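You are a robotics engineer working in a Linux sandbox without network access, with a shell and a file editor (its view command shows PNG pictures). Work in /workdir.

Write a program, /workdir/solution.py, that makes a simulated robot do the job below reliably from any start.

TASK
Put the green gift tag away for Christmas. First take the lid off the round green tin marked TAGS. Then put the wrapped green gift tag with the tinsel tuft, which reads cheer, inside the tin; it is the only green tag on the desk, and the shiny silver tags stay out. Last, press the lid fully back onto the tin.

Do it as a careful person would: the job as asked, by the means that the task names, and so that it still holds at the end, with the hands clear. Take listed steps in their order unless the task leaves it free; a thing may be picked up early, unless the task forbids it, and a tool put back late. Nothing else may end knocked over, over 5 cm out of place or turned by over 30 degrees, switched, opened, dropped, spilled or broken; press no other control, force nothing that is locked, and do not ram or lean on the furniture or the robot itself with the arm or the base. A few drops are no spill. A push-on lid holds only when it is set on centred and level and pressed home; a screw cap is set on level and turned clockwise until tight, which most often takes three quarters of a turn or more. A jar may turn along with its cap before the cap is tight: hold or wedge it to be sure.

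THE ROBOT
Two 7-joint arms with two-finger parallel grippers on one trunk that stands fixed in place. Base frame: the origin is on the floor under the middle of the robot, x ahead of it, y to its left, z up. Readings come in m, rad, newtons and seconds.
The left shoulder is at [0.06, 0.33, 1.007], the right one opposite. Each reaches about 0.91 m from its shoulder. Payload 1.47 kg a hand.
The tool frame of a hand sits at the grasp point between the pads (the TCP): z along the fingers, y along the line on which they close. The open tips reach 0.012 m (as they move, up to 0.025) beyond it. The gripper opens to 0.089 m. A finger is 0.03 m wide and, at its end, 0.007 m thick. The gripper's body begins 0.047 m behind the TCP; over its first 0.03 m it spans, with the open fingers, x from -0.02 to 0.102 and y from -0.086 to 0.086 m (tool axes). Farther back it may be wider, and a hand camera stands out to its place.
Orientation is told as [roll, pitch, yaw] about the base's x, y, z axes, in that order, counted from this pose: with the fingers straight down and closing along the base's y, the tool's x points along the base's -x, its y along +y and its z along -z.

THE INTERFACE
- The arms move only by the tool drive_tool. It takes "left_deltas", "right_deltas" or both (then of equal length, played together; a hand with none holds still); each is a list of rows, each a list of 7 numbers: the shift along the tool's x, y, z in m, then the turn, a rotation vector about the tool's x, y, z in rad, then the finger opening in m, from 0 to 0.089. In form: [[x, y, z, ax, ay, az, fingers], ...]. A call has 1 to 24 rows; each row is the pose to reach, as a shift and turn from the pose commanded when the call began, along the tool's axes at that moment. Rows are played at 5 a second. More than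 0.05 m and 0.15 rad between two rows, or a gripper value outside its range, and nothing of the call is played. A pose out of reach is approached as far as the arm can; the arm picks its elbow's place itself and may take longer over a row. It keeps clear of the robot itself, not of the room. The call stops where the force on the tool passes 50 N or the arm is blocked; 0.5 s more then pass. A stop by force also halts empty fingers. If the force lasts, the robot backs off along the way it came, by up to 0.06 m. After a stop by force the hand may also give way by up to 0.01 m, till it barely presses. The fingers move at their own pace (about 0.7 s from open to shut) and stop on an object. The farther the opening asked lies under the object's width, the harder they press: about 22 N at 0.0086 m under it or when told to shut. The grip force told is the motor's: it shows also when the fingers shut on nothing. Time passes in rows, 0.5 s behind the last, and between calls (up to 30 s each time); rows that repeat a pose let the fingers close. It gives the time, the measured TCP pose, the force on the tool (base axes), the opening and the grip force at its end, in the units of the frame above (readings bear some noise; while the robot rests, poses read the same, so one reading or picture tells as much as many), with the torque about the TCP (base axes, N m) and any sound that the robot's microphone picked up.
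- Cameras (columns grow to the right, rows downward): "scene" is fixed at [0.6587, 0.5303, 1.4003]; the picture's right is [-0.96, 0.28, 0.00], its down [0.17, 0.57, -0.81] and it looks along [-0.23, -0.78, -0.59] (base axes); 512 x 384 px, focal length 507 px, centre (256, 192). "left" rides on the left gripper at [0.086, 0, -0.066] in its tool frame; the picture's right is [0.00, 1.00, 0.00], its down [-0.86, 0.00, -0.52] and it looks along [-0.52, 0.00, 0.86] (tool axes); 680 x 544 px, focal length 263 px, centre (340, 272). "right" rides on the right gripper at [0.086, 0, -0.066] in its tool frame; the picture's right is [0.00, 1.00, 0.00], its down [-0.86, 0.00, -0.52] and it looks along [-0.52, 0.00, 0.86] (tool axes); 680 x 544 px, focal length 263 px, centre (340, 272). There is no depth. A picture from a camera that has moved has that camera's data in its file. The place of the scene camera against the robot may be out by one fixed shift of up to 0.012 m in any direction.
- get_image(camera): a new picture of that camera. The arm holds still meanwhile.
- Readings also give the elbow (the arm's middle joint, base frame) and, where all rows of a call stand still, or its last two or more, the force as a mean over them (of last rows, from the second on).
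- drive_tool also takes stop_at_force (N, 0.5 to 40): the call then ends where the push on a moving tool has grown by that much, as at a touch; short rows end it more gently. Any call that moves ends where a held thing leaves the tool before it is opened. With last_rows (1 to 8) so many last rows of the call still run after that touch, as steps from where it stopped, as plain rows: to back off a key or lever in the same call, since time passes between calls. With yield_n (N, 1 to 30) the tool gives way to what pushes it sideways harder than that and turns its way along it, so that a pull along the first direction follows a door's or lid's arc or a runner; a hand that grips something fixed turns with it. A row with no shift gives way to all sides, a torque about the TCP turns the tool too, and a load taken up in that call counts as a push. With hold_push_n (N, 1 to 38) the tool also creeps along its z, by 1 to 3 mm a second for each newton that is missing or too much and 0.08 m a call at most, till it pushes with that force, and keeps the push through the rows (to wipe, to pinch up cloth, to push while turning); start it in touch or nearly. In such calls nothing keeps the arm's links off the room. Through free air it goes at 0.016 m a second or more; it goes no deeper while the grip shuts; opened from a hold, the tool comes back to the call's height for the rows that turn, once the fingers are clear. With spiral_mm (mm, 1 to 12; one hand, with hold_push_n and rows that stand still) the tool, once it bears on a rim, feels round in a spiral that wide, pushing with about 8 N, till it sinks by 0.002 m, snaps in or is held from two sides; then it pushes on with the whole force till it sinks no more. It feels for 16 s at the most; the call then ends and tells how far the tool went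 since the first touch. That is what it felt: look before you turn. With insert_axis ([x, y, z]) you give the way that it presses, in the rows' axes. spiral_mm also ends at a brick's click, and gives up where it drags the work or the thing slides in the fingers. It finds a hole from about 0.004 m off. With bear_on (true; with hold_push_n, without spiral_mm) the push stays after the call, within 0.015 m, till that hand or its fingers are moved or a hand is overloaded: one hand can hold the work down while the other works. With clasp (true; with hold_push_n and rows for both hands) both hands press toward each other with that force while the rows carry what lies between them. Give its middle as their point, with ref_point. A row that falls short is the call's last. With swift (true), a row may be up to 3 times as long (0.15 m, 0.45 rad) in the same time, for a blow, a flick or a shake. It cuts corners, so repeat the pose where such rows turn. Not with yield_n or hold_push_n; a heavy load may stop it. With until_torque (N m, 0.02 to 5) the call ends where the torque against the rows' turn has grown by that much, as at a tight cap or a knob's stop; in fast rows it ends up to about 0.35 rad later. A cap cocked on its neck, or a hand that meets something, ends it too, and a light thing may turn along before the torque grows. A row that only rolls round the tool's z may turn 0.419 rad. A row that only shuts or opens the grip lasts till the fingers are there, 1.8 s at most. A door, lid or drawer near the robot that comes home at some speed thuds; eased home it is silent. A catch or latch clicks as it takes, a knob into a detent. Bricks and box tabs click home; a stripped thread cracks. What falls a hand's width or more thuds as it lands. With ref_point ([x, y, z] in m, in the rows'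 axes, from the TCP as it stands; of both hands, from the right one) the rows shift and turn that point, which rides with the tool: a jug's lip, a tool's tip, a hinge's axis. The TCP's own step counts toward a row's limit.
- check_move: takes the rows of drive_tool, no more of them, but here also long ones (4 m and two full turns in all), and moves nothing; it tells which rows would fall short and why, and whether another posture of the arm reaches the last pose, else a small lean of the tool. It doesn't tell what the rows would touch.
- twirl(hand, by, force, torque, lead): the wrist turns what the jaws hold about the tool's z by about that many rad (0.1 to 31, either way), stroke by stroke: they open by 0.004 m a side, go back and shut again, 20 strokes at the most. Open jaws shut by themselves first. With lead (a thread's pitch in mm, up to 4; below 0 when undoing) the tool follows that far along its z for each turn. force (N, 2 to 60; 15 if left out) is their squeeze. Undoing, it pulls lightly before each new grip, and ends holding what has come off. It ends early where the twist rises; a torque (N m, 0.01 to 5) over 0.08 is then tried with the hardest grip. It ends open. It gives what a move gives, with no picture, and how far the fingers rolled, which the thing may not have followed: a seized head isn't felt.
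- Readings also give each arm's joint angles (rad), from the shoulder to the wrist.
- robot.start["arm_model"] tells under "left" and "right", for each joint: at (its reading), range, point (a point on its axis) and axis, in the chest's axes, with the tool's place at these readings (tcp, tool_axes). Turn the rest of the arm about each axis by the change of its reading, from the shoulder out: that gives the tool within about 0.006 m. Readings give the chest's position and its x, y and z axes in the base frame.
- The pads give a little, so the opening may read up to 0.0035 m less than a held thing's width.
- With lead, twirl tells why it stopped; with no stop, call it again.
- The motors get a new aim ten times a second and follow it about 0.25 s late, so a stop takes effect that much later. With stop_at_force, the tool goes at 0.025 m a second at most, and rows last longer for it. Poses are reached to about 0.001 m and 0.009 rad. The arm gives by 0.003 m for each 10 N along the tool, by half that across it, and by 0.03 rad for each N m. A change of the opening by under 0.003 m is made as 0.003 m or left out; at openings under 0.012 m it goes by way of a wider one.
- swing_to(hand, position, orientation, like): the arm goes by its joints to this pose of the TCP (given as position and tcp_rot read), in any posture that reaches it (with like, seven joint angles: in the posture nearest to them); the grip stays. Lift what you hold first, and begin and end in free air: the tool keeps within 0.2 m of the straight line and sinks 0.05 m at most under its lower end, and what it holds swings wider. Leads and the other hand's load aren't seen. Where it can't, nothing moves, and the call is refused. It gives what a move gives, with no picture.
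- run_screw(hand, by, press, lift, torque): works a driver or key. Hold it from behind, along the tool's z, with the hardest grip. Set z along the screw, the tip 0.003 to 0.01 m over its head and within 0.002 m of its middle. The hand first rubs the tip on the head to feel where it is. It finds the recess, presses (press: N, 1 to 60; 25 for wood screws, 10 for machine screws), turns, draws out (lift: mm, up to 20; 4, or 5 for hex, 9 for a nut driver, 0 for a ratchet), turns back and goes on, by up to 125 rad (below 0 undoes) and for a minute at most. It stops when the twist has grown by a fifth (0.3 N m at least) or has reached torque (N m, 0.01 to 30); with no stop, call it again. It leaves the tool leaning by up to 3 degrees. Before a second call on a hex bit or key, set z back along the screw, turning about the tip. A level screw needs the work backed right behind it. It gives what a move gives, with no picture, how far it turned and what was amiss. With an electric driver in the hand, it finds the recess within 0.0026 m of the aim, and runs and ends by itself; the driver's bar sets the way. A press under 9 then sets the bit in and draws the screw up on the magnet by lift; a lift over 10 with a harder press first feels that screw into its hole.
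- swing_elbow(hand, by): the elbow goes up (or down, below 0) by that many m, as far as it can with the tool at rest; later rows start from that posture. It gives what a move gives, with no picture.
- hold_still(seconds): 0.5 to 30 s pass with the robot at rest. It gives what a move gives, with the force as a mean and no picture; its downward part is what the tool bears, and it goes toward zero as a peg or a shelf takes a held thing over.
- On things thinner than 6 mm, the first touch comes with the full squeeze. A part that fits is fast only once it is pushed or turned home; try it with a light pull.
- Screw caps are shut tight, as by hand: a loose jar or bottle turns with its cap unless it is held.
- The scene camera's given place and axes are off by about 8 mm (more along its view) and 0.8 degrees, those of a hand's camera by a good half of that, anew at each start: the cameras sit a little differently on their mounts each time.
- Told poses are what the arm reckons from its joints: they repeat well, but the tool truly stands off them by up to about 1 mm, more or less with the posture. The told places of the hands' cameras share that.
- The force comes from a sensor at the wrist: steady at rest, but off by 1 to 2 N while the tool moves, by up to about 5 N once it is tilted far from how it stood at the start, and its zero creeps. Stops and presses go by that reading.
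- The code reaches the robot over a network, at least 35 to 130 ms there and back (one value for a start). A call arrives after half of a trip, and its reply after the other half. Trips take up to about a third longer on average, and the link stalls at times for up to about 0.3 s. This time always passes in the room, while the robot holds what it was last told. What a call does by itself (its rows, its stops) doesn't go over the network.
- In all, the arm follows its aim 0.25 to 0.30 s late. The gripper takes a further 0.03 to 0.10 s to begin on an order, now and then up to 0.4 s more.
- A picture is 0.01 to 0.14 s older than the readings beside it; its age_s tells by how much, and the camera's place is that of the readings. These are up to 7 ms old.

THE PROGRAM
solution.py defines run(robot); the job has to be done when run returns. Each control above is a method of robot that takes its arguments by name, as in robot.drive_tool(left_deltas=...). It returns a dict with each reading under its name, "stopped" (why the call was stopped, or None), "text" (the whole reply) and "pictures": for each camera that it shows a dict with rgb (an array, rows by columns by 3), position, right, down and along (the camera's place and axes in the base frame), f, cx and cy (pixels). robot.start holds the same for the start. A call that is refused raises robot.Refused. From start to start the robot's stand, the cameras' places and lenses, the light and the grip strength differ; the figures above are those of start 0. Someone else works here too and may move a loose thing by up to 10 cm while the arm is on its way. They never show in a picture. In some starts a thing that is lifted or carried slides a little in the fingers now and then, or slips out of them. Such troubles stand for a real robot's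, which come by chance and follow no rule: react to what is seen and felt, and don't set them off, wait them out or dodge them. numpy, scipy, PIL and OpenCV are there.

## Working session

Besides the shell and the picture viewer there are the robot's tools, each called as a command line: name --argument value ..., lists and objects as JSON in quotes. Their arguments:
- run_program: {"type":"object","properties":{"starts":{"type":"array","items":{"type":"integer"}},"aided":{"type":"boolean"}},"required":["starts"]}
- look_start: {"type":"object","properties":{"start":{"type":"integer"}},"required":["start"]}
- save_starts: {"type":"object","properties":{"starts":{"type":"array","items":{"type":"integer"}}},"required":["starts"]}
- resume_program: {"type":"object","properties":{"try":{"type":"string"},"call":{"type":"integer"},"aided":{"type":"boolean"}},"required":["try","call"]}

Start 0 reads:
clock: 0.0
left_position: [0.3705, 0.1259, 1.0818]
left_tcp_rot: [0.0, 0.0, 0.0]
left_ft_force: [0.0, 0.0, 0.0]
left_wrist_torque: [0.0, 0.0, 0.0]
left_grip_width: 0.0887
left_finger_force: 0.1
left_joint angles: [0.707, -0.363, -0.103, 2.072, -0.037, 1.431, -2.525]
left_elbow: [0.022, 0.3701, 1.299]
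right_position: [0.3456, -0.1843, 1.1161]
right_tcp_rot: [0.002, 0.0, -0.002]
right_ft_force: [0.0, 0.0, 0.0]
right_wrist_torque: [0.0, 0.0, 0.0]
right_grip_width: 0.0887
right_finger_force: 0.1
right_joint angles: [1.108, -0.588, -0.433, 2.086, -0.234, 1.6, -2.407]
right_elbow: [0.0249, -0.45, 1.277]
chest position: [0.0, -0.0001, 1.007]
chest axes: [[1.0, -0.0002, 0.0], [0.0002, 1.0, 0.0], [0.0, 0.0, 1.0]]
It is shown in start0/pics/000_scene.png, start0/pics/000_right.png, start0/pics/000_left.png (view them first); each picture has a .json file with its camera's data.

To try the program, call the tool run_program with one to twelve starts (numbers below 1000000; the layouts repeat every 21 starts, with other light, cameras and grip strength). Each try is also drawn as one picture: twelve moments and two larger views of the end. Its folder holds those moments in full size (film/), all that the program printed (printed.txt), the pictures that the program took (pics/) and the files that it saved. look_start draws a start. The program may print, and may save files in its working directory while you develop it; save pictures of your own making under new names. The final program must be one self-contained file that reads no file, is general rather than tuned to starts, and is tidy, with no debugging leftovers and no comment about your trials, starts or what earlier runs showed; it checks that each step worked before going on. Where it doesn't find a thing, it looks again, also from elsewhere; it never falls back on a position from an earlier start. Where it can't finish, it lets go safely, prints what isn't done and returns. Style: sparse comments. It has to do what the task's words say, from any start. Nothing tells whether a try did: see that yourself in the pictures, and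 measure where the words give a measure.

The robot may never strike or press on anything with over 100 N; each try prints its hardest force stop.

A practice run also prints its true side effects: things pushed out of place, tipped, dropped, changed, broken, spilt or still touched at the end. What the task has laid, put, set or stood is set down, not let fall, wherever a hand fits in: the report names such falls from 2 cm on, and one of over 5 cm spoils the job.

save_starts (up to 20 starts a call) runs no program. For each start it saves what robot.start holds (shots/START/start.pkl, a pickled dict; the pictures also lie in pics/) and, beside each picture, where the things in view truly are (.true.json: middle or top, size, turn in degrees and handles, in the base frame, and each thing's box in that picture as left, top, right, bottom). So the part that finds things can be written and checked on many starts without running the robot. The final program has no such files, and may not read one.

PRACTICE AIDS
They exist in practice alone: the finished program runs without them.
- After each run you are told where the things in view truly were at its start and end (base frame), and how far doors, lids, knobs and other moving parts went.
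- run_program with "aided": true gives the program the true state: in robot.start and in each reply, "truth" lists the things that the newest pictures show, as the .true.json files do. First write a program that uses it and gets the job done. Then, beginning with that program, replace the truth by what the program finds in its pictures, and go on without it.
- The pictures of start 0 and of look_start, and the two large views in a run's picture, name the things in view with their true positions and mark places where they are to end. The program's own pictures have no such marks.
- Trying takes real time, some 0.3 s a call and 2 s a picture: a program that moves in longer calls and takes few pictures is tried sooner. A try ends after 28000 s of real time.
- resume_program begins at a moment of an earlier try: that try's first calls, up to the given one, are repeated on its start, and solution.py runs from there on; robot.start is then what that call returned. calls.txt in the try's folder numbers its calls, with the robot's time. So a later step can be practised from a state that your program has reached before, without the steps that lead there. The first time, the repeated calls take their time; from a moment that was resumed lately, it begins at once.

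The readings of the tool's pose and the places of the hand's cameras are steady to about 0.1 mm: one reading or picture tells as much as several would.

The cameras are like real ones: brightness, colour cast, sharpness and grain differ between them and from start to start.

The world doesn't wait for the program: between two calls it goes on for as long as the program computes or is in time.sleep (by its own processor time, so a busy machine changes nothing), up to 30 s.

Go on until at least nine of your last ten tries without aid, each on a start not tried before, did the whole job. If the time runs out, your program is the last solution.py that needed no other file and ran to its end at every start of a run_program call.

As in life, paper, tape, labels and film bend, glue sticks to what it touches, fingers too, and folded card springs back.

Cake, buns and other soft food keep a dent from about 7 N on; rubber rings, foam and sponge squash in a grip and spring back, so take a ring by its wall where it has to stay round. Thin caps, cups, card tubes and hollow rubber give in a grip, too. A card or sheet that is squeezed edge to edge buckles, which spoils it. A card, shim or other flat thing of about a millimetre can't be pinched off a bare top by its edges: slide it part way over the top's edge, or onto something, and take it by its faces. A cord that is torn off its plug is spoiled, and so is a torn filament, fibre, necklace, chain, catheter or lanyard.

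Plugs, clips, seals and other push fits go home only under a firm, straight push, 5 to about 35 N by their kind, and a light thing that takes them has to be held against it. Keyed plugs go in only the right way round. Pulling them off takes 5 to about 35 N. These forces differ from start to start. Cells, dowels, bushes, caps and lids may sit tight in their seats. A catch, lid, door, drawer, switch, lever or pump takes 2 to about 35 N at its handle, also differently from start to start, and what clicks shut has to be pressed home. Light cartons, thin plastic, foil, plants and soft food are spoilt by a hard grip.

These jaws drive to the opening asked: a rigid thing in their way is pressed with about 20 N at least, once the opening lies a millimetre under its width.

```bash
cd /workdir; ls -laR . | head -50; cat start0/pics/*.json; nproc; python3 -V
```

```text
.:
total 16
drwxr-xr-x  4 agent agent 4096 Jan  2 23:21 .
drwxr-xr-x 22 root  root  4096 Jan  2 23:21 ..
drwxr-xr-x  2 agent agent 4096 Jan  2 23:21 pics
drwxr-xr-x  3 agent agent 4096 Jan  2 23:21 start0

./pics:
total 8
drwxr-xr-x 2 agent agent 4096 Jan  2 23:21 .
drwxr-xr-x 4 agent agent 4096 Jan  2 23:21 ..

./start0:
total 12
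drwxr-xr-x 3 agent agent 4096 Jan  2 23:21 .
drwxr-xr-x 4 agent agent 4096 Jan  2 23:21 ..
drwxr-xr-x 2 agent agent 4096 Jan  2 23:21 pics

./start0/pics:
total 1316
drwxr-xr-x 2 agent agent   4096 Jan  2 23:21 .
drwxr-xr-x 3 agent agent   4096 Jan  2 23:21 ..
-rw-r--r-- 1 agent agent    194 Jan  1  1970 000_left.json
-rw-r--r-- 1 agent agent 525173 Jan  1  1970 000_left.png
-rw-r--r-- 1 agent agent    194 Jan  1  1970 000_right.json
-rw-r--r-- 1 agent agent 506452 Jan  1  1970 000_right.png
-rw-r--r-- 1 agent agent    197 Jan  1  1970 000_scene.json
-rw-r--r-- 1 agent agent 287595 Jan  1  1970 000_scene.png
{"position": [0.2841, 0.1249, 1.1485], "right": [0.0006, 1.0, 0.0009], "down": [0.8564, -0.001, 0.5163], "along": [0.5163, 0.0005, -0.8564], "f": 263.1, "cx": 340.0, "cy": 272.0, "age_s": 0.042}{"position": [0.2604, -0.184, 1.1833], "right": [0.0008, 1.0, 0.002], "down": [0.8564, -0.0018, 0.5162], "along": [0.5162, 0.0012, -0.8564], "f": 263.1, "cx": 340.0, "cy": 272.0, "age_s": 0.018}{"position": [0.6587, 0.5303, 1.4003], "right": [-0.9601, 0.2798, 0.0], "down": [0.165, 0.5662, -0.8076], "along": [-0.2259, -0.7754, -0.5897], "f": 506.7, "cx": 256.0, "cy": 192.0, "age_s": 0.056}2
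Python 3.13.15
```

View /workdir/start0/pics/000_scene.png

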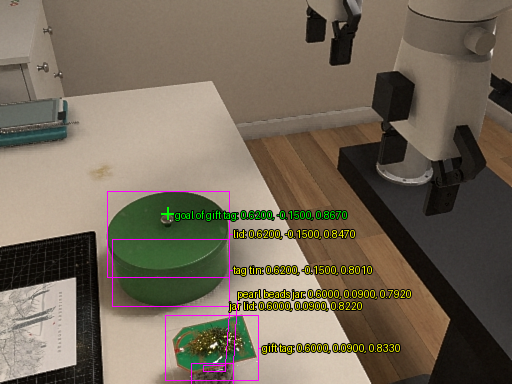

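View /workdir/start0/pics/000_right.png

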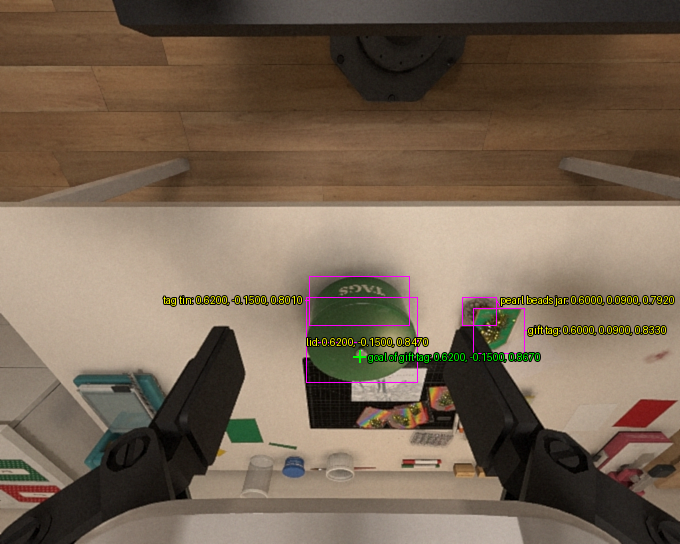

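View /workdir/start0/pics/000_left.png

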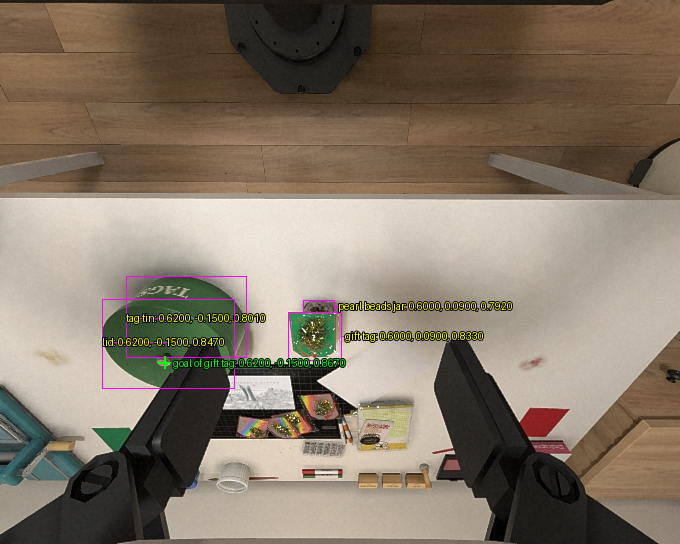

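save_starts --starts '[0,1,2,3,4,5,6,7,8,9,10,11,12,13,14,15,16,17,18,19]'

```text
shots/0: start.pkl, pics/000_scene.true.json, pics/000_right.true.json, pics/000_left.true.json
shots/1: start.pkl, pics/000_scene.true.json, pics/000_right.true.json, pics/000_left.true.json
shots/2: start.pkl, pics/000_scene.true.json, pics/000_right.true.json, pics/000_left.true.json
shots/3: start.pkl, pics/000_scene.true.json, pics/000_right.true.json, pics/000_left.true.json
shots/4: start.pkl, pics/000_scene.true.json, pics/000_right.true.json, pics/000_left.true.json
shots/5: start.pkl, pics/000_scene.true.json, pics/000_right.true.json, pics/000_left.true.json
shots/6: start.pkl, pics/000_scene.true.json, pics/000_right.true.json, pics/000_left.true.json
shots/7: start.pkl, pics/000_scene.true.json, pics/000_right.true.json, pics/000_left.true.json
shots/8: start.pkl, pics/000_scene.true.json, pics/000_right.true.json, pics/000_left.true.json
shots/9: start.pkl, pics/000_scene.true.json, pics/000_right.true.json, pics/000_left.true.json
shots/10: start.pkl, pics/000_scene.true.json, pics/000_right.true.json, pics/000_left.true.json
shots/11: start.pkl, pics/000_scene.true.json, pics/000_right.true.json, pics/000_left.true.json
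shots/12: start.pkl, pics/000_scene.true.json, pics/000_right.true.json, pics/000_left.true.json
shots/13: start.pkl, pics/000_scene.true.json, pics/000_right.true.json, pics/000_left.true.json
shots/14: start.pkl, pics/000_scene.true.json, pics/000_right.true.json, pics/000_left.true.json
shots/15: start.pkl, pics/000_scene.true.json, pics/000_right.true.json, pics/000_left.true.json
shots/16: start.pkl, pics/000_scene.true.json, pics/000_right.true.json, pics/000_left.true.json
shots/17: start.pkl, pics/000_scene.true.json, pics/000_right.true.json, pics/000_left.true.json
shots/18: start.pkl, pics/000_scene.true.json, pics/000_right.true.json, pics/000_left.true.json
shots/19: start.pkl, pics/000_scene.true.json, pics/000_right.true.json, pics/000_left.true.json
```

```bash
cd /workdir; ls shots/0 shots/0/pics; cat shots/0/pics/000_scene.true.json; echo; cat shots/0/pics/000_right.true.json; echo; python3 -c "
import pickle
d=pickle.load(open('shots/0/start.pkl','rb'))
for k,v in d.items():
    if k!='pictures': print(k,v)
print({k:{a:(b if a!='rgb' else b.shape) for a,b in v.items()} for k,v in d['pictures'].items()})
"
```

```text
shots/0:
pics
start.pkl

shots/0/pics:
000_left.json
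000_left.png
000_left.true.json
000_right.json
000_right.png
000_right.true.json
000_scene.json
000_scene.png
000_scene.true.json
{"time_s": 0.0, "things": [{"name": "tag tin", "centre": [0.62, -0.15, 0.801], "size": [0.196, 0.196, 0.085], "yaw": -90.0, "tilt": 0, "foot_top_z": [0.759, 0.844], "box": [112, 239, 229, 306]}, {"name": "gift tag", "centre": [0.6, 0.09, 0.833], "size": [0.082, 0.109, 0.01], "yaw": -90.0, "tilt": 0, "foot_top_z": [0.828, 0.839], "box": [165, 315, 258, 380]}, {"name": "jar lid", "centre": [0.6, 0.09, 0.822], "size": [0.059, 0.059, 0.012], "yaw": -90.0, "tilt": 0, "foot_top_z": [0.816, 0.828], "box": [203, 365, 225, 371]}, {"name": "pearl beads jar", "centre": [0.6, 0.09, 0.792], "size": [0.058, 0.058, 0.066], "yaw": -90.0, "tilt": 0, "foot_top_z": [0.759, 0.825], "box": [191, 363, 233, 384]}, {"name": "lid", "centre": [0.62, -0.15, 0.847], "size": [0.202, 0.202, 0.034], "yaw": -90.0, "tilt": 0, "foot_top_z": [0.83, 0.864], "handles": [[0.62, -0.15, 0.859]], "box": [107, 191, 229, 277]}]}
{"time_s": 0.0, "things": [{"name": "tag tin", "centre": [0.62, -0.15, 0.801], "size": [0.196, 0.196, 0.085], "yaw": -90.0, "tilt": 0, "foot_top_z": [0.759, 0.844], "box": [309, 276, 409, 325]}, {"name": "gift tag", "centre": [0.6, 0.09, 0.833], "size": [0.082, 0.109, 0.01], "yaw": -90.0, "tilt": 0, "foot_top_z": [0.828, 0.839], "box": [473, 308, 524, 353]}, {"name": "jar lid", "centre": [0.6, 0.09, 0.822], "size": [0.059, 0.059, 0.012], "yaw": -90.0, "tilt": 0, "foot_top_z": [0.816, 0.828]}, {"name": "pearl beads jar", "centre": [0.6, 0.09, 0.792], "size": [0.058, 0.058, 0.066], "yaw": -90.0, "tilt": 0, "foot_top_z": [0.759, 0.825], "box": [462, 297, 496, 325]}, {"name": "lid", "centre": [0.62, -0.15, 0.847], "size": [0.202, 0.202, 0.034], "yaw": -90.0, "tilt":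 0, "foot_top_z": [0.83, 0.864], "handles": [[0.62, -0.15, 0.859]], "box": [306, 297, 417, 382]}]}
stopped None
text clock: 0.0
left_position: [0.3705, 0.1259, 1.0818]
left_tcp_rot: [0.0, 0.0, 0.0]
left_ft_force: [0.0, 0.0, 0.0]
left_wrist_torque: [0.0, 0.0, 0.0]
left_grip_width: 0.0887
left_finger_force: 0.1
left_joint angles: [0.707, -0.363, -0.103, 2.072, -0.037, 1.431, -2.525]
left_elbow: [0.022, 0.3701, 1.299]
right_position: [0.3456, -0.1843, 1.1161]
right_tcp_rot: [0.002, 0.0, -0.002]
right_ft_force: [0.0, 0.0, 0.0]
right_wrist_torque: [0.0, 0.0, 0.0]
right_grip_width: 0.0887
right_finger_force: 0.1
right_joint angles: [1.108, -0.588, -0.433, 2.086, -0.234, 1.6, -2.407]
right_elbow: [0.0249, -0.45, 1.277]
chest position: [0.0, -0.0001, 1.007]
chest axes: [[1.0, -0.0002, 0.0], [0.0002, 1.0, 0.0], [0.0, 0.0, 1.0]]
clock 0.0
left_position [0.3705, 0.1259, 1.0818]
left_tcp_rot [0.0, 0.0, 0.0]
left_ft_force [0.0, 0.0, 0.0]
left_wrist_torque [0.0, 0.0, 0.0]
left_grip_width 0.0887
left_finger_force 0.1
left_joint angles [0.707, -0.363, -0.103, 2.072, -0.037, 1.431, -2.525]
left_elbow [0.022, 0.3701, 1.299]
right_position [0.3456, -0.1843, 1.1161]
right_tcp_rot [0.002, 0.0, -0.002]
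right_ft_force [0.0, 0.0, 0.0]
right_wrist_torque [0.0, 0.0, 0.0]
right_grip_width 0.0887
right_finger_force 0.1
right_joint angles [1.108, -0.588, -0.433, 2.086, -0.234, 1.6, -2.407]
right_elbow [0.0249, -0.45, 1.277]
chest position [0.0, -0.0001, 1.007]
chest axes [[1.0, -0.0002, 0.0], [0.0002, 1.0, 0.0], [0.0, 0.0, 1.0]]
arm_model {'left': {'at': [0.70756, -0.36285, -0.10245, 2.07153, -0.03683, 1.43152, -2.52532], 'range': [[-3.05433, 3.05433], [-2.02458, 2.05949], [-3.05433, 3.05433], [-0.05236, 3.15905], [-3.05433, 3.05433], [-1.65806, 3.10669], [-3.05433, 3.05433]], 'point': [[0.06, 0.33, 0.0], [0.06, 0.33, 0.0], [-0.019, 0.3976, 0.2739], [0.0216, 0.3699, 0.2925], [0.3087, 0.1698, 0.3215], [0.3087, 0.1698, 0.3215], [0.3707, 0.1259, 0.2245]], 'axis': [[0.0, 0.0, -1.0], [0.6499, 0.76, 0.0], [0.2697, -0.2307, -0.9349], [0.5739, 0.8181, -0.0363], [-0.8078, 0.5728, 0.1391], [0.5785, 0.8157, 0.0002], [0.0, -0.0002, 1.0]], 'slides': [False, False, False, False, False, False, False], 'tcp': [0.3706, 0.1259, 0.0747], 'tool_axes': [[-1.0, 0.0006, 0.0], [0.0006, 1.0, 0.0002], [0.0, 0.0002, -1.0]]}, 'right': {'at': [1.10811, -0.58853, -0.43249, 2.0848, -0.23387, 1.60029, -2.40629], 'range': [[-3.05433, 3.05433], [-2.02458, 2.05949], [-3.05433, 3.05433], [-0.05236, 3.15905], [-3.05433, 3.05433], [-1.65806, 3.10669], [-3.05433, 3.05433]], 'point': [[0.06, -0.33, 0.0], [0.06, -0.33, 0.0], [-0.0126, -0.4756, 0.2437], [0.0248, -0.4499, 0.2702], [0.2893, -0.2354, 0.3558], [0.2893, -0.2354, 0.3558], [0.3457, -0.1844, 0.2588]], 'axis': [[0.0, 0.0, 1.0], [-0.8949, 0.4463, 0.0], [-0.2478, -0.4968, 0.8318], [-0.6568, 0.7172, 0.2327], [0.742, 0.6698, 0.03], [-0.6701, 0.7423, 0.0011], [-0.0004, 0.0011, -1.0]], 'slides': [False, False, False, False, False, False, False], 'tcp': [0.3456, -0.1842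, 0.109], 'tool_axes': [[-1.0, 0.0009, 0.0004], [0.0009, 1.0, 0.0011], [-0.0004, 0.0011, -1.0]]}}
{'scene': {'position': array([0.6587, 0.5303, 1.4003]), 'right': array([-0.9601,  0.2798,  0.    ]), 'down': array([ 0.165 ,  0.5662, -0.8076]), 'along': array([-0.2259, -0.7754, -0.5897]), 'f': 506.7, 'cx': 256.0, 'cy': 192.0, 'age_s': 0.056, 'rgb': (384, 512, 3)}, 'right': {'position': array([ 0.2604, -0.184 ,  1.1833]), 'right': array([8.e-04, 1.e+00, 2.e-03]), 'down': array([ 0.8564, -0.0018,  0.5162]), 'along': array([ 0.5162,  0.0012, -0.8564]), 'f': 263.1, 'cx': 340.0, 'cy': 272.0, 'age_s': 0.018, 'rgb': (544, 680, 3)}, 'left': {'position': array([0.2841, 0.1249, 1.1485]), 'right': array([6.e-04, 1.e+00, 9.e-04]), 'down': array([ 0.8564, -0.001 ,  0.5163]), 'along': array([ 5.163e-01,  5.000e-04, -8.564e-01]), 'f': 263.1, 'cx': 340.0, 'cy': 272.0, 'age_s': 0.042, 'rgb': (544, 680, 3)}}
```

save_starts --starts '[20,21,22,23,24,25,26,27,28,29,30,31,32,33,34,35,36,37,38,39]'

```text
shots/20: start.pkl, pics/000_scene.true.json, pics/000_right.true.json, pics/000_left.true.json
shots/21: start.pkl, pics/000_scene.true.json, pics/000_right.true.json, pics/000_left.true.json
shots/22: start.pkl, pics/000_scene.true.json, pics/000_right.true.json, pics/000_left.true.json
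shots/23: start.pkl, pics/000_scene.true.json, pics/000_right.true.json, pics/000_left.true.json
shots/24: start.pkl, pics/000_scene.true.json, pics/000_right.true.json, pics/000_left.true.json
shots/25: start.pkl, pics/000_scene.true.json, pics/000_right.true.json, pics/000_left.true.json
shots/26: start.pkl, pics/000_scene.true.json, pics/000_right.true.json, pics/000_left.true.json
shots/27: start.pkl, pics/000_scene.true.json, pics/000_right.true.json, pics/000_left.true.json
shots/28: start.pkl, pics/000_scene.true.json, pics/000_right.true.json, pics/000_left.true.json
shots/29: start.pkl, pics/000_scene.true.json, pics/000_right.true.json, pics/000_left.true.json
shots/30: start.pkl, pics/000_scene.true.json, pics/000_right.true.json, pics/000_left.true.json
shots/31: start.pkl, pics/000_scene.true.json, pics/000_right.true.json, pics/000_left.true.json
shots/32: start.pkl, pics/000_scene.true.json, pics/000_right.true.json, pics/000_left.true.json
shots/33: start.pkl, pics/000_scene.true.json, pics/000_right.true.json, pics/000_left.true.json
shots/34: start.pkl, pics/000_scene.true.json, pics/000_right.true.json, pics/000_left.true.json
shots/35: start.pkl, pics/000_scene.true.json, pics/000_right.true.json, pics/000_left.true.json
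shots/36: start.pkl, pics/000_scene.true.json, pics/000_right.true.json, pics/000_left.true.json
shots/37: start.pkl, pics/000_scene.true.json, pics/000_right.true.json, pics/000_left.true.json
shots/38: start.pkl, pics/000_scene.true.json, pics/000_right.true.json, pics/000_left.true.json
shots/39: start.pkl, pics/000_scene.true.json, pics/000_right.true.json, pics/000_left.true.json
```

```bash
cd /workdir; mkdir -p dev; cat > dev/tr.py <<'E'
import json,pickle,numpy as np
def truth(s):
    T={}
    for c in ('scene','left','right'):
        for t in json.load(open(f'/workdir/shots/{s}/pics/000_{c}.true.json'))['things']:
            T[t['name']]=t
    return T
def start(s): return pickle.load(open(f'/workdir/shots/{s}/start.pkl','rb'))
if __name__=='__main__':
  for s in range(40):
    T=truth(s); d=start(s)
    print(s,d['left_position'],d['right_position'],d['left_tcp_rot'],d['right_tcp_rot'],d['chest position'],d['pictures']['scene']['position'],d['pictures']['scene']['f'],d['pictures']['left']['f'])
    for n,t in sorted(T.items()): print('     ',n,t['centre'],t['size'],t['yaw'],t['tilt'],t['foot_top_z'],t.get('handles',''))
E
python3 dev/tr.py
python3 - <<'E'
import sys; sys.path.insert(0,'/workdir/dev')
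from tr import *
from PIL import Image
for c,sz in (('scene',(512,384)),('right',(510,408)),('left',(510,408))):
  for k in range(2):
    im=Image.new('RGB',(sz[0]*4,sz[1]*3))
    for i in range(12):
        im.paste(Image.fromarray(start(k*12+i)['pictures'][c]['rgb']).resize(sz),((i%4)*sz[0],(i//4)*sz[1]))
    im.save(f'/workdir/dev/m_{c}{k}.png')
E
```

```text
0 [0.3705, 0.1259, 1.0818] [0.3456, -0.1843, 1.1161] [0.0, 0.0, 0.0] [0.002, 0.0, -0.002] [0.0, -0.0001, 1.007] [0.6587 0.5303 1.4003] 506.7 263.1
      gift tag [0.6, 0.09, 0.833] [0.082, 0.109, 0.01] -90.0 0 [0.828, 0.839] 
      jar lid [0.6, 0.09, 0.822] [0.059, 0.059, 0.012] -90.0 0 [0.816, 0.828] 
      lid [0.62, -0.15, 0.847] [0.202, 0.202, 0.034] -90.0 0 [0.83, 0.864] [[0.62, -0.15, 0.859]]
      pearl beads jar [0.6, 0.09, 0.792] [0.058, 0.058, 0.066] -90.0 0 [0.759, 0.825] 
      tag tin [0.62, -0.15, 0.801] [0.196, 0.196, 0.085] -90.0 0 [0.759, 0.844] 
1 [0.3701, 0.1282, 1.1183] [0.4133, -0.2081, 1.0641] [0.0, 0.0, 0.0] [0.0, -0.002, 0.0] [-0.0, 0.0, 1.007] [ 0.9782 -0.3045  1.3893] 467.5 263.1
      gift tag [0.55, 0.19, 0.833] [0.082, 0.109, 0.01] -90.0 0 [0.828, 0.839] 
      jar lid [0.55, 0.19, 0.822] [0.059, 0.059, 0.012] -90.0 0 [0.816, 0.828] 
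      lid [0.57, -0.05, 0.847] [0.202, 0.202, 0.034] -90.0 0 [0.83, 0.864] [[0.57, -0.05, 0.859]]
      pearl beads jar [0.55, 0.19, 0.792] [0.058, 0.058, 0.066] -90.0 0 [0.759, 0.825] 
      tag tin [0.57, -0.05, 0.801] [0.196, 0.196, 0.085] -90.0 0 [0.759, 0.844] 
2 [0.3798, 0.096, 1.1607] [0.4108, -0.212, 1.0855] [0.0, 0.0, 0.0] [0.004, 0.002, 0.002] [0.0001, -0.0001, 1.0068] [0.8544 0.4143 1.4751] 527.5 263.1
      gift tag [0.6, 0.14, 0.833] [0.082, 0.109, 0.01] -90.0 0 [0.828, 0.839] 
      lid [0.62, -0.1, 0.847] [0.202, 0.202, 0.034] -90.0 0 [0.83, 0.864] [[0.62, -0.1, 0.859]]
      pearl beads jar [0.6, 0.14, 0.792] [0.058, 0.058, 0.066] -90.0 0 [0.759, 0.825] 
      tag tin [0.62, -0.1, 0.801] [0.196, 0.196, 0.085] -90.0 0 [0.759, 0.844] 
3 [0.3752, 0.1124, 1.0772] [0.379, -0.2654, 1.0826] [-0.002, 0.002, 0.002] [0.002, -0.001, 0.0] [0.0, 0.0, 1.0072] [0.9037 0.2666 1.5124] 520.0 263.1
      gift tag [0.6, 0.09, 0.833] [0.082, 0.109, 0.01] -90.0 0 [0.828, 0.839] 
      lid [0.62, -0.15, 0.847] [0.202, 0.202, 0.034] -90.0 0 [0.83, 0.864] [[0.62, -0.15, 0.859]]
      pearl beads jar [0.6, 0.09, 0.792] [0.058, 0.058, 0.066] -90.0 0 [0.759, 0.825] 
      tag tin [0.62, -0.15, 0.801] [0.196, 0.196, 0.085] -90.0 0 [0.759, 0.844] 
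4 [0.4094, 0.2161, 1.0557] [0.375, -0.1116, 1.1043] [0.0, 0.0, 0.0] [-0.002, 0.0, 0.002] [0.0, -0.0, 1.0071] [0.64   0.4986 1.5345] 518.8 263.1
      gift tag [0.55, 0.19, 0.833] [0.082, 0.109, 0.01] -90.0 0 [0.828, 0.839] 
      lid [0.57, -0.05, 0.847] [0.202, 0.202, 0.034] -90.0 0 [0.83, 0.864] [[0.57, -0.05, 0.859]]Traceback (most recent call last):
  File "/workdir/dev/tr.py", line 13, in <module>
    for n,t in sorted(T.items()): print('     ',n,t['centre'],t['size'],t['yaw'],t['tilt'],t['foot_top_z'],t.get('handles',''))
                                                              ~^^^^^^^^
KeyError: 'size'
```

View /workdir/dev/m_scene0.png

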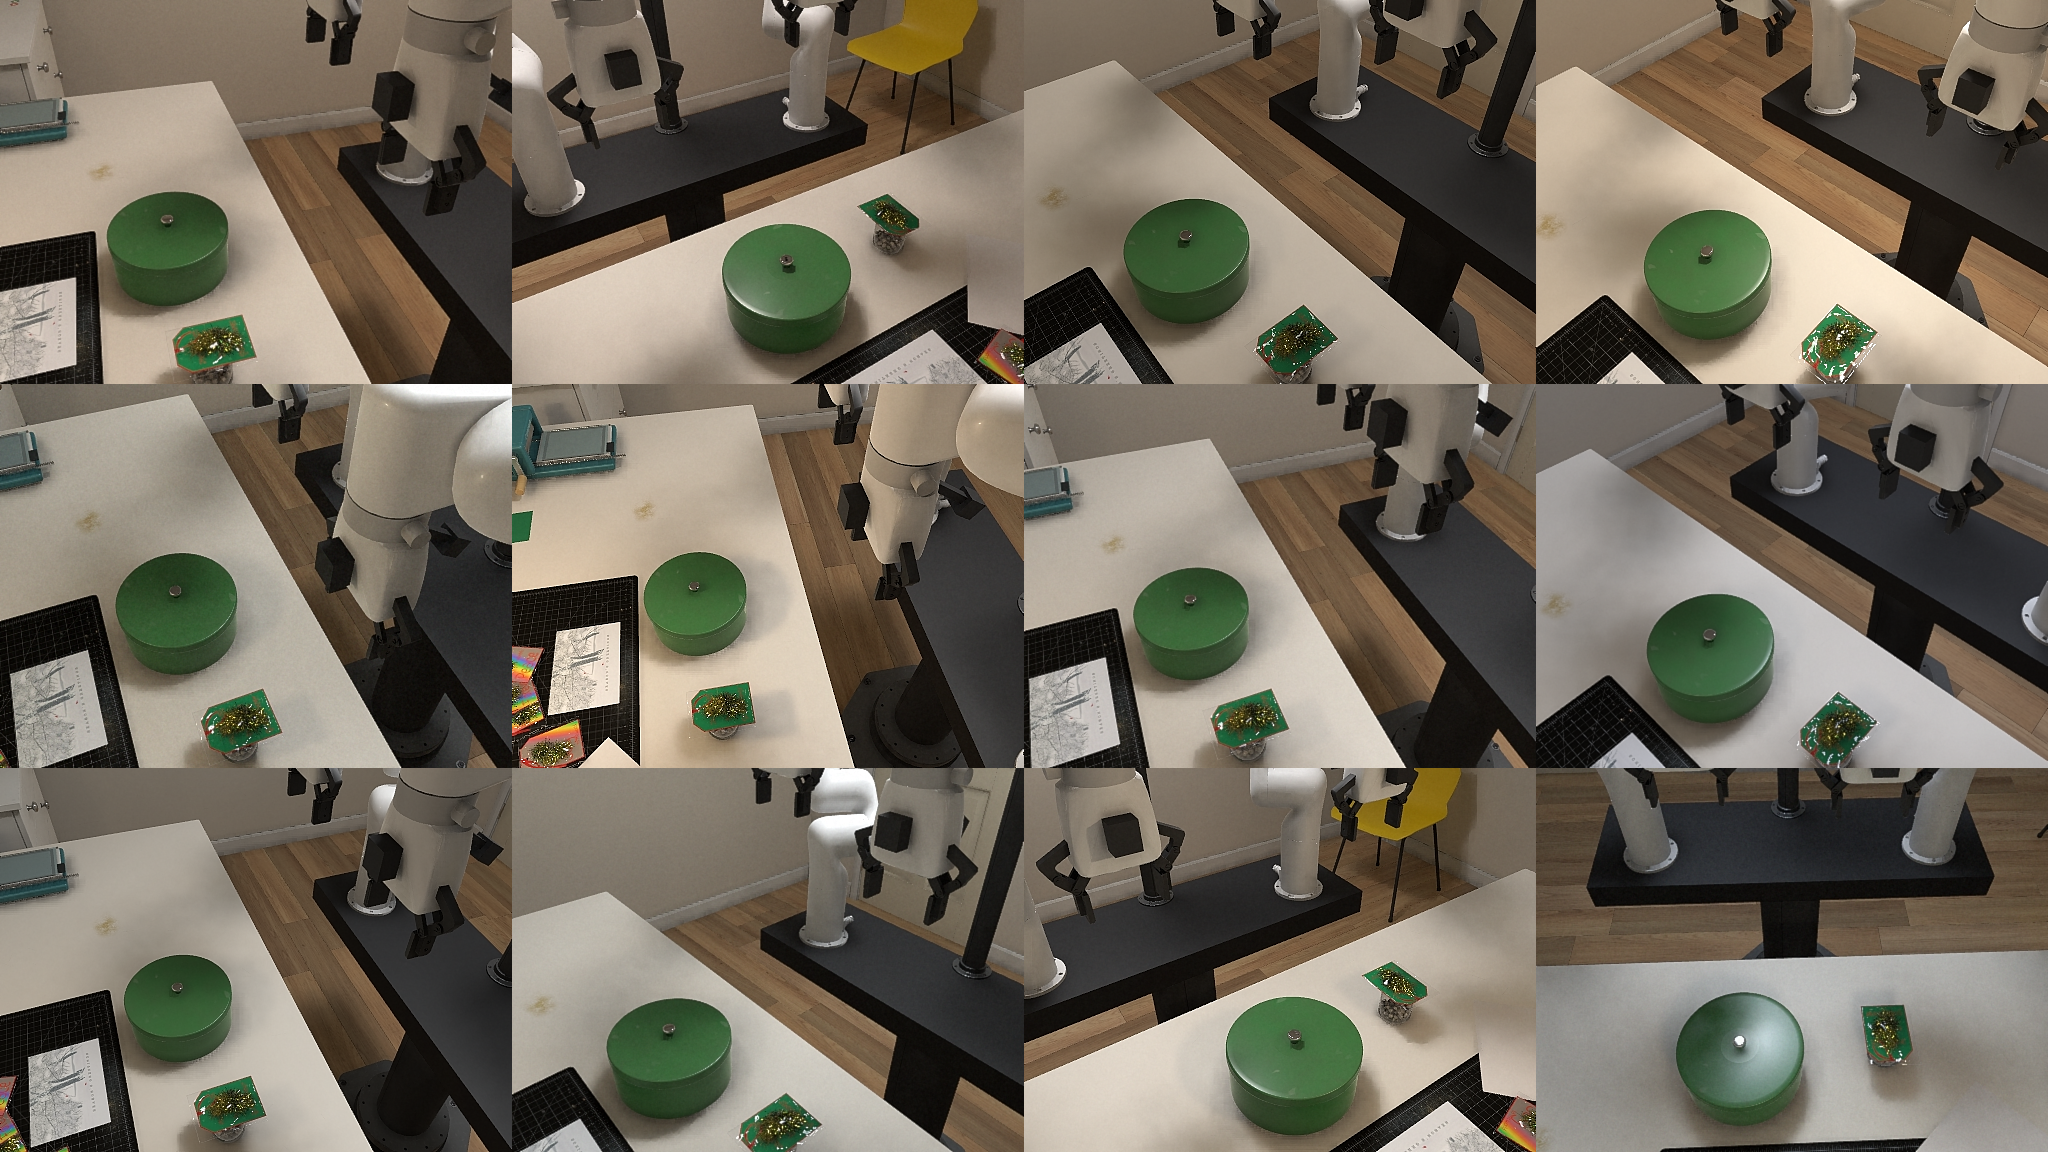

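View /workdir/dev/m_right0.png

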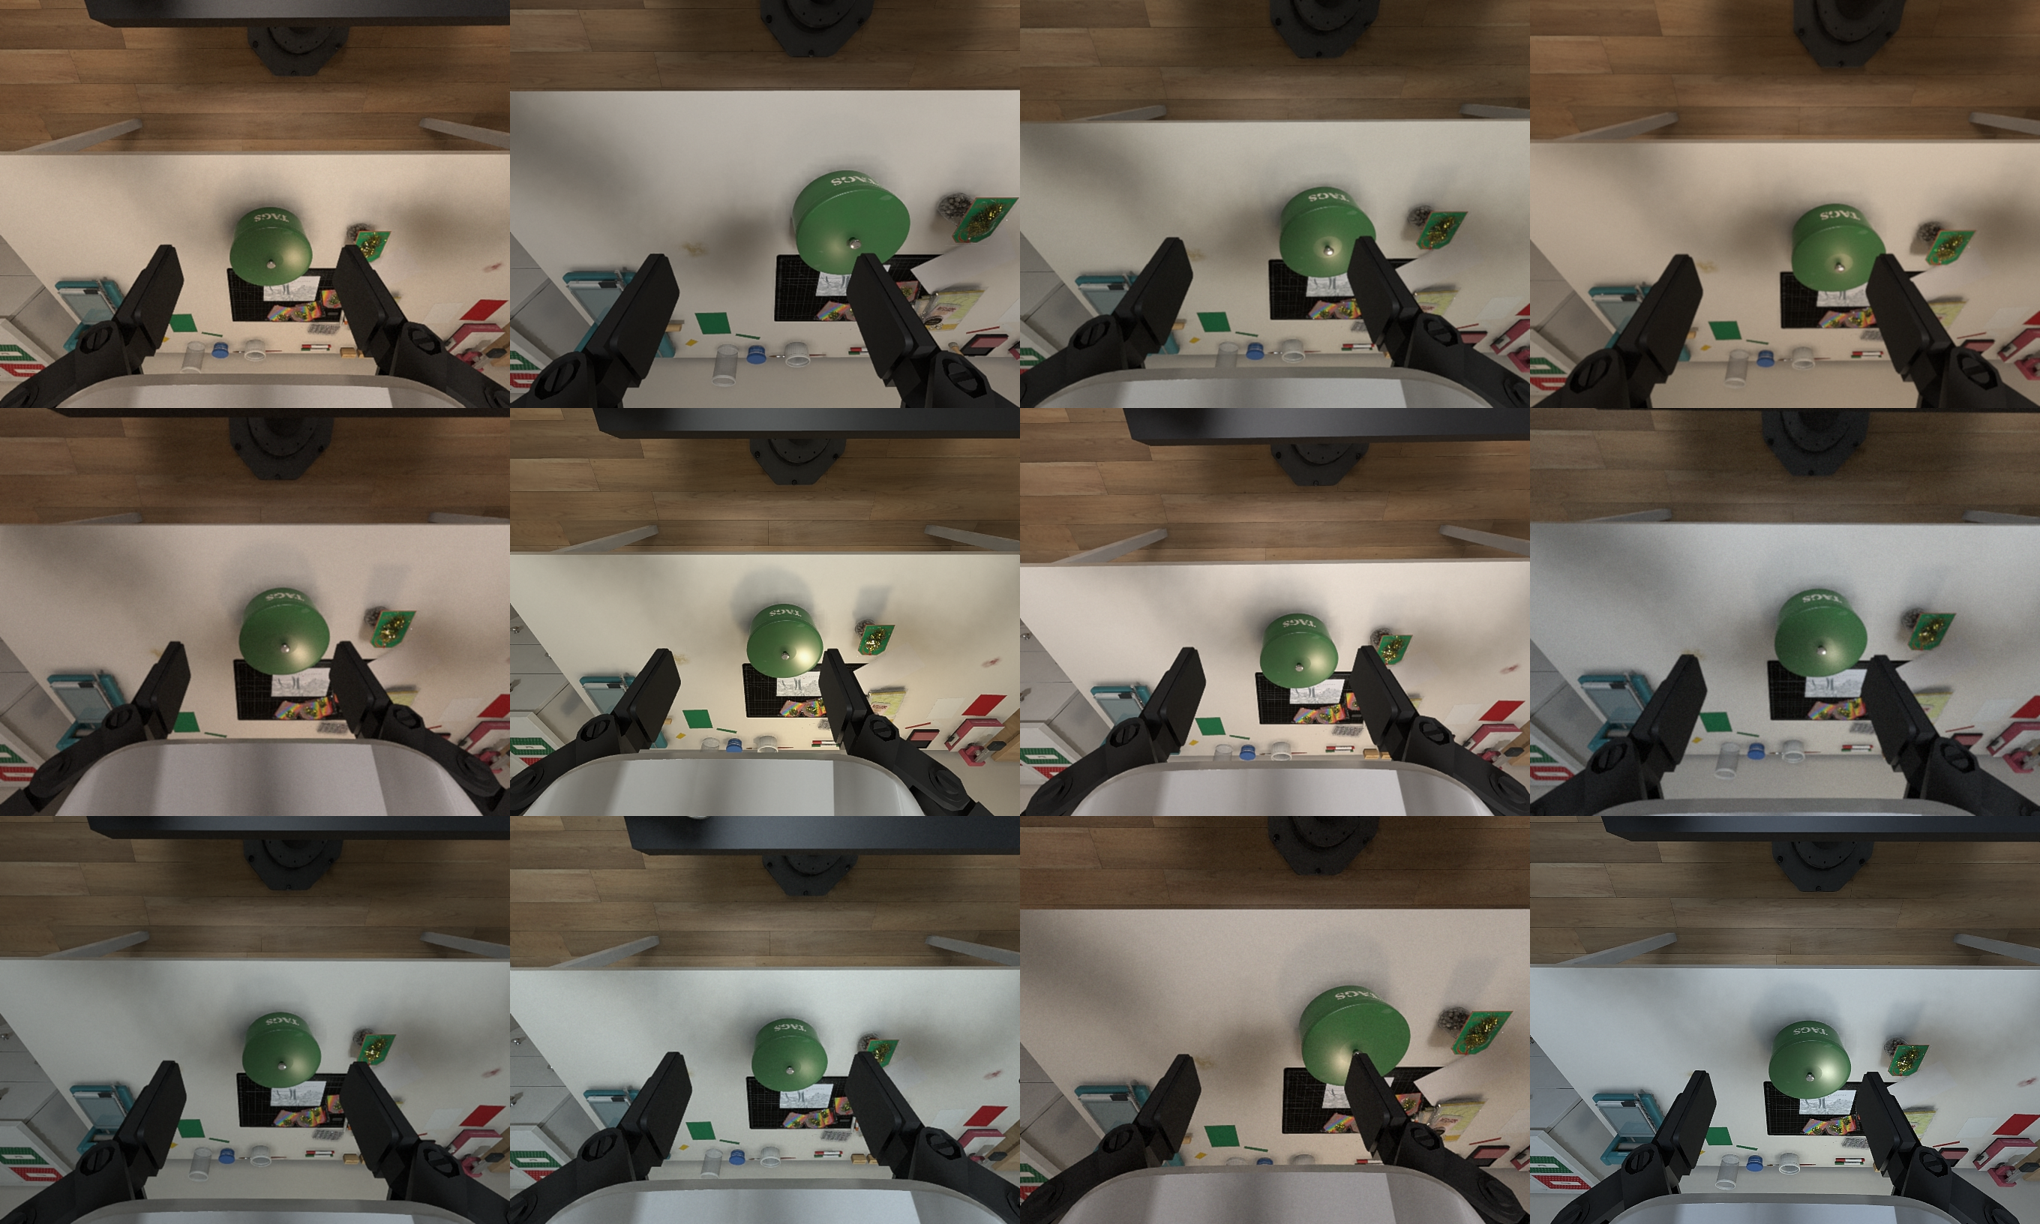

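```bash
cd /workdir; python3 - <<'E'
import sys; sys.path.insert(0,'/workdir/dev')
from tr import *
np.set_printoptions(precision=4,suppress=True,linewidth=200)
for s in range(40):
    T=truth(s); d=start(s)
    print(s,[(n,t.get('centre',t),t.get('yaw')) for n,t in sorted(T.items()) if n not in('jar lid','lid','pearl beads jar')])
for s in range(16):
    d=start(s)
    for h in('left','right'):
        p=d['pictures'][h]
        print(s,h,p['position']-d[h+'_position'],p['along'],p['right'],p['f'],p['cx'],p['cy'])
E
```

```text
0 [('gift tag', [0.6, 0.09, 0.833], -90.0), ('tag tin', [0.62, -0.15, 0.801], -90.0)]
1 [('gift tag', [0.55, 0.19, 0.833], -90.0), ('tag tin', [0.57, -0.05, 0.801], -90.0)]
2 [('gift tag', [0.6, 0.14, 0.833], -90.0), ('tag tin', [0.62, -0.1, 0.801], -90.0)]
3 [('gift tag', [0.6, 0.09, 0.833], -90.0), ('tag tin', [0.62, -0.15, 0.801], -90.0)]
4 [('gift tag', [0.55, 0.19, 0.833], -90.0), ('paper sheet', [0.734, 0.31, 0.761], None), ('tag tin', [0.57, -0.05, 0.801], -90.0)]
5 [('gift tag', [0.6, 0.14, 0.833], -90.0), ('tag tin', [0.62, -0.1, 0.801], -90.0)]
6 [('gift tag', [0.6, 0.09, 0.833], -90.0), ('tag tin', [0.62, -0.15, 0.801], -90.0)]
7 [('gift tag', [0.55, 0.19, 0.833], -90.0), ('tag tin', [0.57, -0.05, 0.801], -90.0)]
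8 [('gift tag', [0.6, 0.14, 0.833], -90.0), ('tag tin', [0.62, -0.1, 0.801], -90.0)]
9 [('gift tag', [0.6, 0.09, 0.833], -90.0), ('tag tin', [0.62, -0.15, 0.801], -90.0)]
10 [('gift tag', [0.55, 0.19, 0.833], -90.0), ('paper sheet', [0.731, 0.305, 0.761], None), ('tag tin', [0.57, -0.05, 0.801], -90.0)]
11 [('gift tag', [0.6, 0.14, 0.833], -90.0), ('tag tin', [0.62, -0.1, 0.801], -90.0)]
12 [('gift tag', [0.6, 0.14, 0.833], -90.0), ('tag tin', [0.62, -0.1, 0.801], -90.0)]
13 [('gift tag', [0.6, 0.14, 0.833], -90.0), ('tag tin', [0.62, -0.1, 0.801], -90.0)]
14 [('gift tag', [0.6, 0.14, 0.833], -90.0), ('tag tin', [0.62, -0.1, 0.801], -90.0)]
15 [('gift tag', [0.6, 0.14, 0.833], -90.0), ('tag tin', [0.62, -0.1, 0.801], -90.0)]
16 [('gift tag', [0.6, 0.14, 0.833], -90.0), ('tag tin', [0.62, -0.1, 0.801], -90.0)]
17 [('gift tag', [0.6, 0.14, 0.833], -90.0), ('tag tin', [0.62, -0.1, 0.801], -90.0)]
18 [('gift tag', [0.6, 0.14, 0.833], -90.0), ('tag tin', [0.62, -0.1, 0.801], -90.0)]
19 [('gift tag', [0.6, 0.14, 0.833], -90.0), ('tag tin', [0.62, -0.1, 0.801], -90.0)]
20 [('gift tag', [0.6, 0.14, 0.833], -90.0), ('tag tin', [0.62, -0.1, 0.801], -90.0)]
21 [('gift tag', [0.6, 0.09, 0.833], -90.0), ('tag tin', [0.62, -0.15, 0.801], -90.0)]
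22 [('gift tag', [0.55, 0.19, 0.833], -90.0), ('tag tin', [0.57, -0.05, 0.801], -90.0)]
23 [('gift tag', [0.6, 0.14, 0.833], -90.0), ('tag tin', [0.62, -0.1, 0.801], -90.0)]
24 [('gift tag', [0.6, 0.09, 0.833], -90.0), ('tag tin', [0.62, -0.15, 0.801], -90.0)]
25 [('gift tag', [0.55, 0.19, 0.833], -90.0), ('tag tin', [0.57, -0.05, 0.801], -90.0)]
26 [('gift tag', [0.6, 0.14, 0.833], -90.0), ('tag tin', [0.62, -0.1, 0.801], -90.0)]
27 [('gift tag', [0.6, 0.09, 0.833], -90.0), ('tag tin', [0.62, -0.15, 0.801], -90.0)]
28 [('gift tag', [0.55, 0.19, 0.833], -90.0), ('paper sheet', [0.734, 0.31, 0.761], None), ('tag tin', [0.57, -0.05, 0.801], -90.0)]
29 [('gift tag', [0.6, 0.14, 0.833], -90.0), ('tag tin', [0.62, -0.1, 0.801], -90.0)]
30 [('gift tag', [0.6, 0.09, 0.833], -90.0), ('tag tin', [0.62, -0.15, 0.801], -90.0)]
31 [('gift tag', [0.55, 0.19, 0.833], -90.0), ('tag tin', [0.57, -0.05, 0.801], -90.0)]
32 [('gift tag', [0.6, 0.14, 0.833], -90.0), ('tag tin', [0.62, -0.1, 0.801], -90.0)]
33 [('gift tag', [0.6, 0.14, 0.833], -90.0), ('tag tin', [0.62, -0.1, 0.801], -90.0)]
34 [('gift tag', [0.6, 0.14, 0.833], -90.0), ('tag tin', [0.62, -0.1, 0.801], -90.0)]
35 [('gift tag', [0.6, 0.14, 0.833], -90.0), ('tag tin', [0.62, -0.1, 0.801], -90.0)]
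36 [('gift tag', [0.6, 0.14, 0.833], -90.0), ('tag tin', [0.62, -0.1, 0.801], -90.0)]
37 [('gift tag', [0.6, 0.14, 0.833], -90.0), ('tag tin', [0.62, -0.1, 0.801], -90.0)]
38 [('gift tag', [0.6, 0.14, 0.833], -90.0), ('tag tin', [0.62, -0.1, 0.801], -90.0)]
39 [('gift tag', [0.6, 0.14, 0.833], -90.0), ('tag tin', [0.62, -0.1, 0.801], -90.0)]
0 left [-0.0864 -0.001   0.0667] [ 0.5163  0.0005 -0.8564] [0.0006 1.     0.0009] 263.1 340.0 272.0
0 right [-0.0852  0.0003  0.0672] [ 0.5162  0.0012 -0.8564] [0.0008 1.     0.002 ] 263.1 340.0 272.0
1 left [-0.0867 -0.0007  0.0667] [ 0.5171 -0.0009 -0.8559] [ 0.0009  1.     -0.0006] 263.1 340.0 272.0
1 right [-0.0855  0.0005  0.067 ] [ 0.5185 -0.0011 -0.8551] [ 0.0014  1.     -0.0005] 263.1 340.0 272.0
2 left [-0.0868 -0.001   0.0667] [ 0.5163  0.0005 -0.8564] [-0.0008  1.      0.0001] 263.1 340.0 272.0
2 right [-0.0852  0.      0.0674] [ 0.5156  0.0039 -0.8568] [-0.0026  1.      0.0029] 263.1 340.0 272.0
3 left [-0.0866 -0.0013  0.0664] [ 0.516  -0.0008 -0.8566] [-0.0007  1.     -0.0014] 263.1 340.0 272.0
3 right [-0.0855  0.0004  0.067 ] [ 0.5183  0.0002 -0.8552] [0.0012 1.     0.001 ] 263.1 340.0 272.0
4 left [-0.0866 -0.0012  0.0665] [ 0.5179  0.002  -0.8554] [-0.0008  1.      0.002 ] 263.1 340.0 272.0
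4 right [-0.0848  0.0007  0.0653] [ 0.5166  0.0004 -0.8563] [-0.0016  1.     -0.0005] 263.1 340.0 272.0
5 left [-0.0865 -0.001   0.0666] [ 0.5173 -0.0002 -0.8558] [ 0.0003  1.     -0.0001] 263.1 340.0 272.0
5 right [-0.0853  0.0007  0.0676] [ 0.5155 -0.0015 -0.8569] [ 0.0014  1.     -0.0009] 263.1 340.0 272.0
6 left [-0.0866 -0.0009  0.0669] [ 0.5165 -0.0007 -0.8563] [0.0015 1.     0.0001] 263.1 340.0 272.0
6 right [-0.0854  0.0005  0.0673] [ 0.5161 -0.0006 -0.8565] [ 0.0006  1.     -0.0003] 263.1 340.0 272.0
7 left [-0.0865 -0.0008  0.0666] [ 0.5155  0.0007 -0.8569] [-0.0001  1.      0.0007] 263.1 340.0 272.0
7 right [-0.0852  0.0008  0.0672] [ 0.5168  0.0009 -0.8562] [-0.0008  1.      0.0005] 263.1 340.0 272.0
8 left [-0.0868 -0.0008  0.0667] [ 0.5169  0.0017 -0.8561] [-0.0021  1.      0.0008] 263.1 340.0 272.0
8 right [-0.0848  0.0002  0.0675] [ 0.5148  0.0057 -0.8573] [0.0001 1.     0.0067] 263.1 340.0 272.0
9 left [-0.0866 -0.0011  0.0668] [ 0.5166 -0.0005 -0.8562] [-0.0006  1.     -0.0009] 263.1 340.0 272.0
9 right [-0.0855  0.0007  0.0672] [ 0.5173  0.0004 -0.8558] [0.0006 1.     0.0009] 263.1 340.0 272.0
10 left [-0.0865 -0.001   0.0671] [ 0.5154 -0.0006 -0.8569] [-0.0032  1.     -0.0026] 263.1 340.0 272.0
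10 right [-0.0854  0.0008  0.0673] [ 0.5151  0.0001 -0.8571] [0.0012 1.     0.0009] 263.1 340.0 272.0
11 left [-0.0865 -0.0009  0.0671] [ 0.5155 -0.     -0.8569] [0.0021 1.     0.0012] 263.1 340.0 272.0
11 right [-0.0852  0.0007  0.0671] [ 0.5159 -0.0008 -0.8567] [0.0019 1.     0.0002] 263.1 340.0 272.0
12 left [-0.0866 -0.0012  0.0667] [ 0.5168  0.0008 -0.8561] [0.0007 1.     0.0013] 263.1 340.0 272.0
12 right [-0.0856  0.0003  0.0674] [ 0.5184  0.0013 -0.8552] [-0.0006  1.      0.0011] 263.1 340.0 272.0
13 left [-0.0866 -0.0012  0.0668] [ 0.5175  0.0005 -0.8556] [-0.003   1.     -0.0012] 263.1 340.0 272.0
13 right [-0.0854  0.0005  0.0672] [ 0.5161  0.0002 -0.8566] [-0.0004  1.      0.    ] 263.1 340.0 272.0
14 left [-0.0865 -0.0009  0.0668] [ 0.5169  0.0001 -0.8561] [0.0012 1.     0.0009] 263.1 340.0 272.0
14 right [-0.0852  0.0005  0.067 ] [ 0.5175 -0.0002 -0.8557] [0.0013 1.     0.0006] 263.1 340.0 272.0
15 left [-0.0868 -0.0006  0.0669] [ 0.5178 -0.0006 -0.8554] [ 0.0007  1.     -0.0002] 263.1 340.0 272.0
15 right [-0.0852  0.0005  0.0673] [ 0.5175 -0.0009 -0.8556] [-0.0002  1.     -0.0012] 263.1 340.0 272.0
```

```bash
cd /workdir; python3 - <<'E'
import sys; sys.path.insert(0,'/workdir/dev')
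from tr import *
from PIL import Image
im=Image.new('RGB',(2000,1500))
for i,s in enumerate([0,1,3,5,10,11]):
    T={t['name']:t for t in json.load(open(f'/workdir/shots/{s}/pics/000_scene.true.json'))['things']}
    I=Image.fromarray(start(s)['pictures']['scene']['rgb'])
    for k,n in enumerate(('gift tag','lid')):
        b=T[n]['box']; cx=(b[0]+b[2])//2; cy=(b[1]+b[3])//2; r=55 if k==0 else 80
        j=i*2+k
        im.paste(I.crop((cx-r,cy-r,cx+r,cy+r)).resize((500,500),Image.BICUBIC),((j%4)*500,(j//4)*500))
im.save('/workdir/dev/z.png')
E
```

```text
(no output)
```

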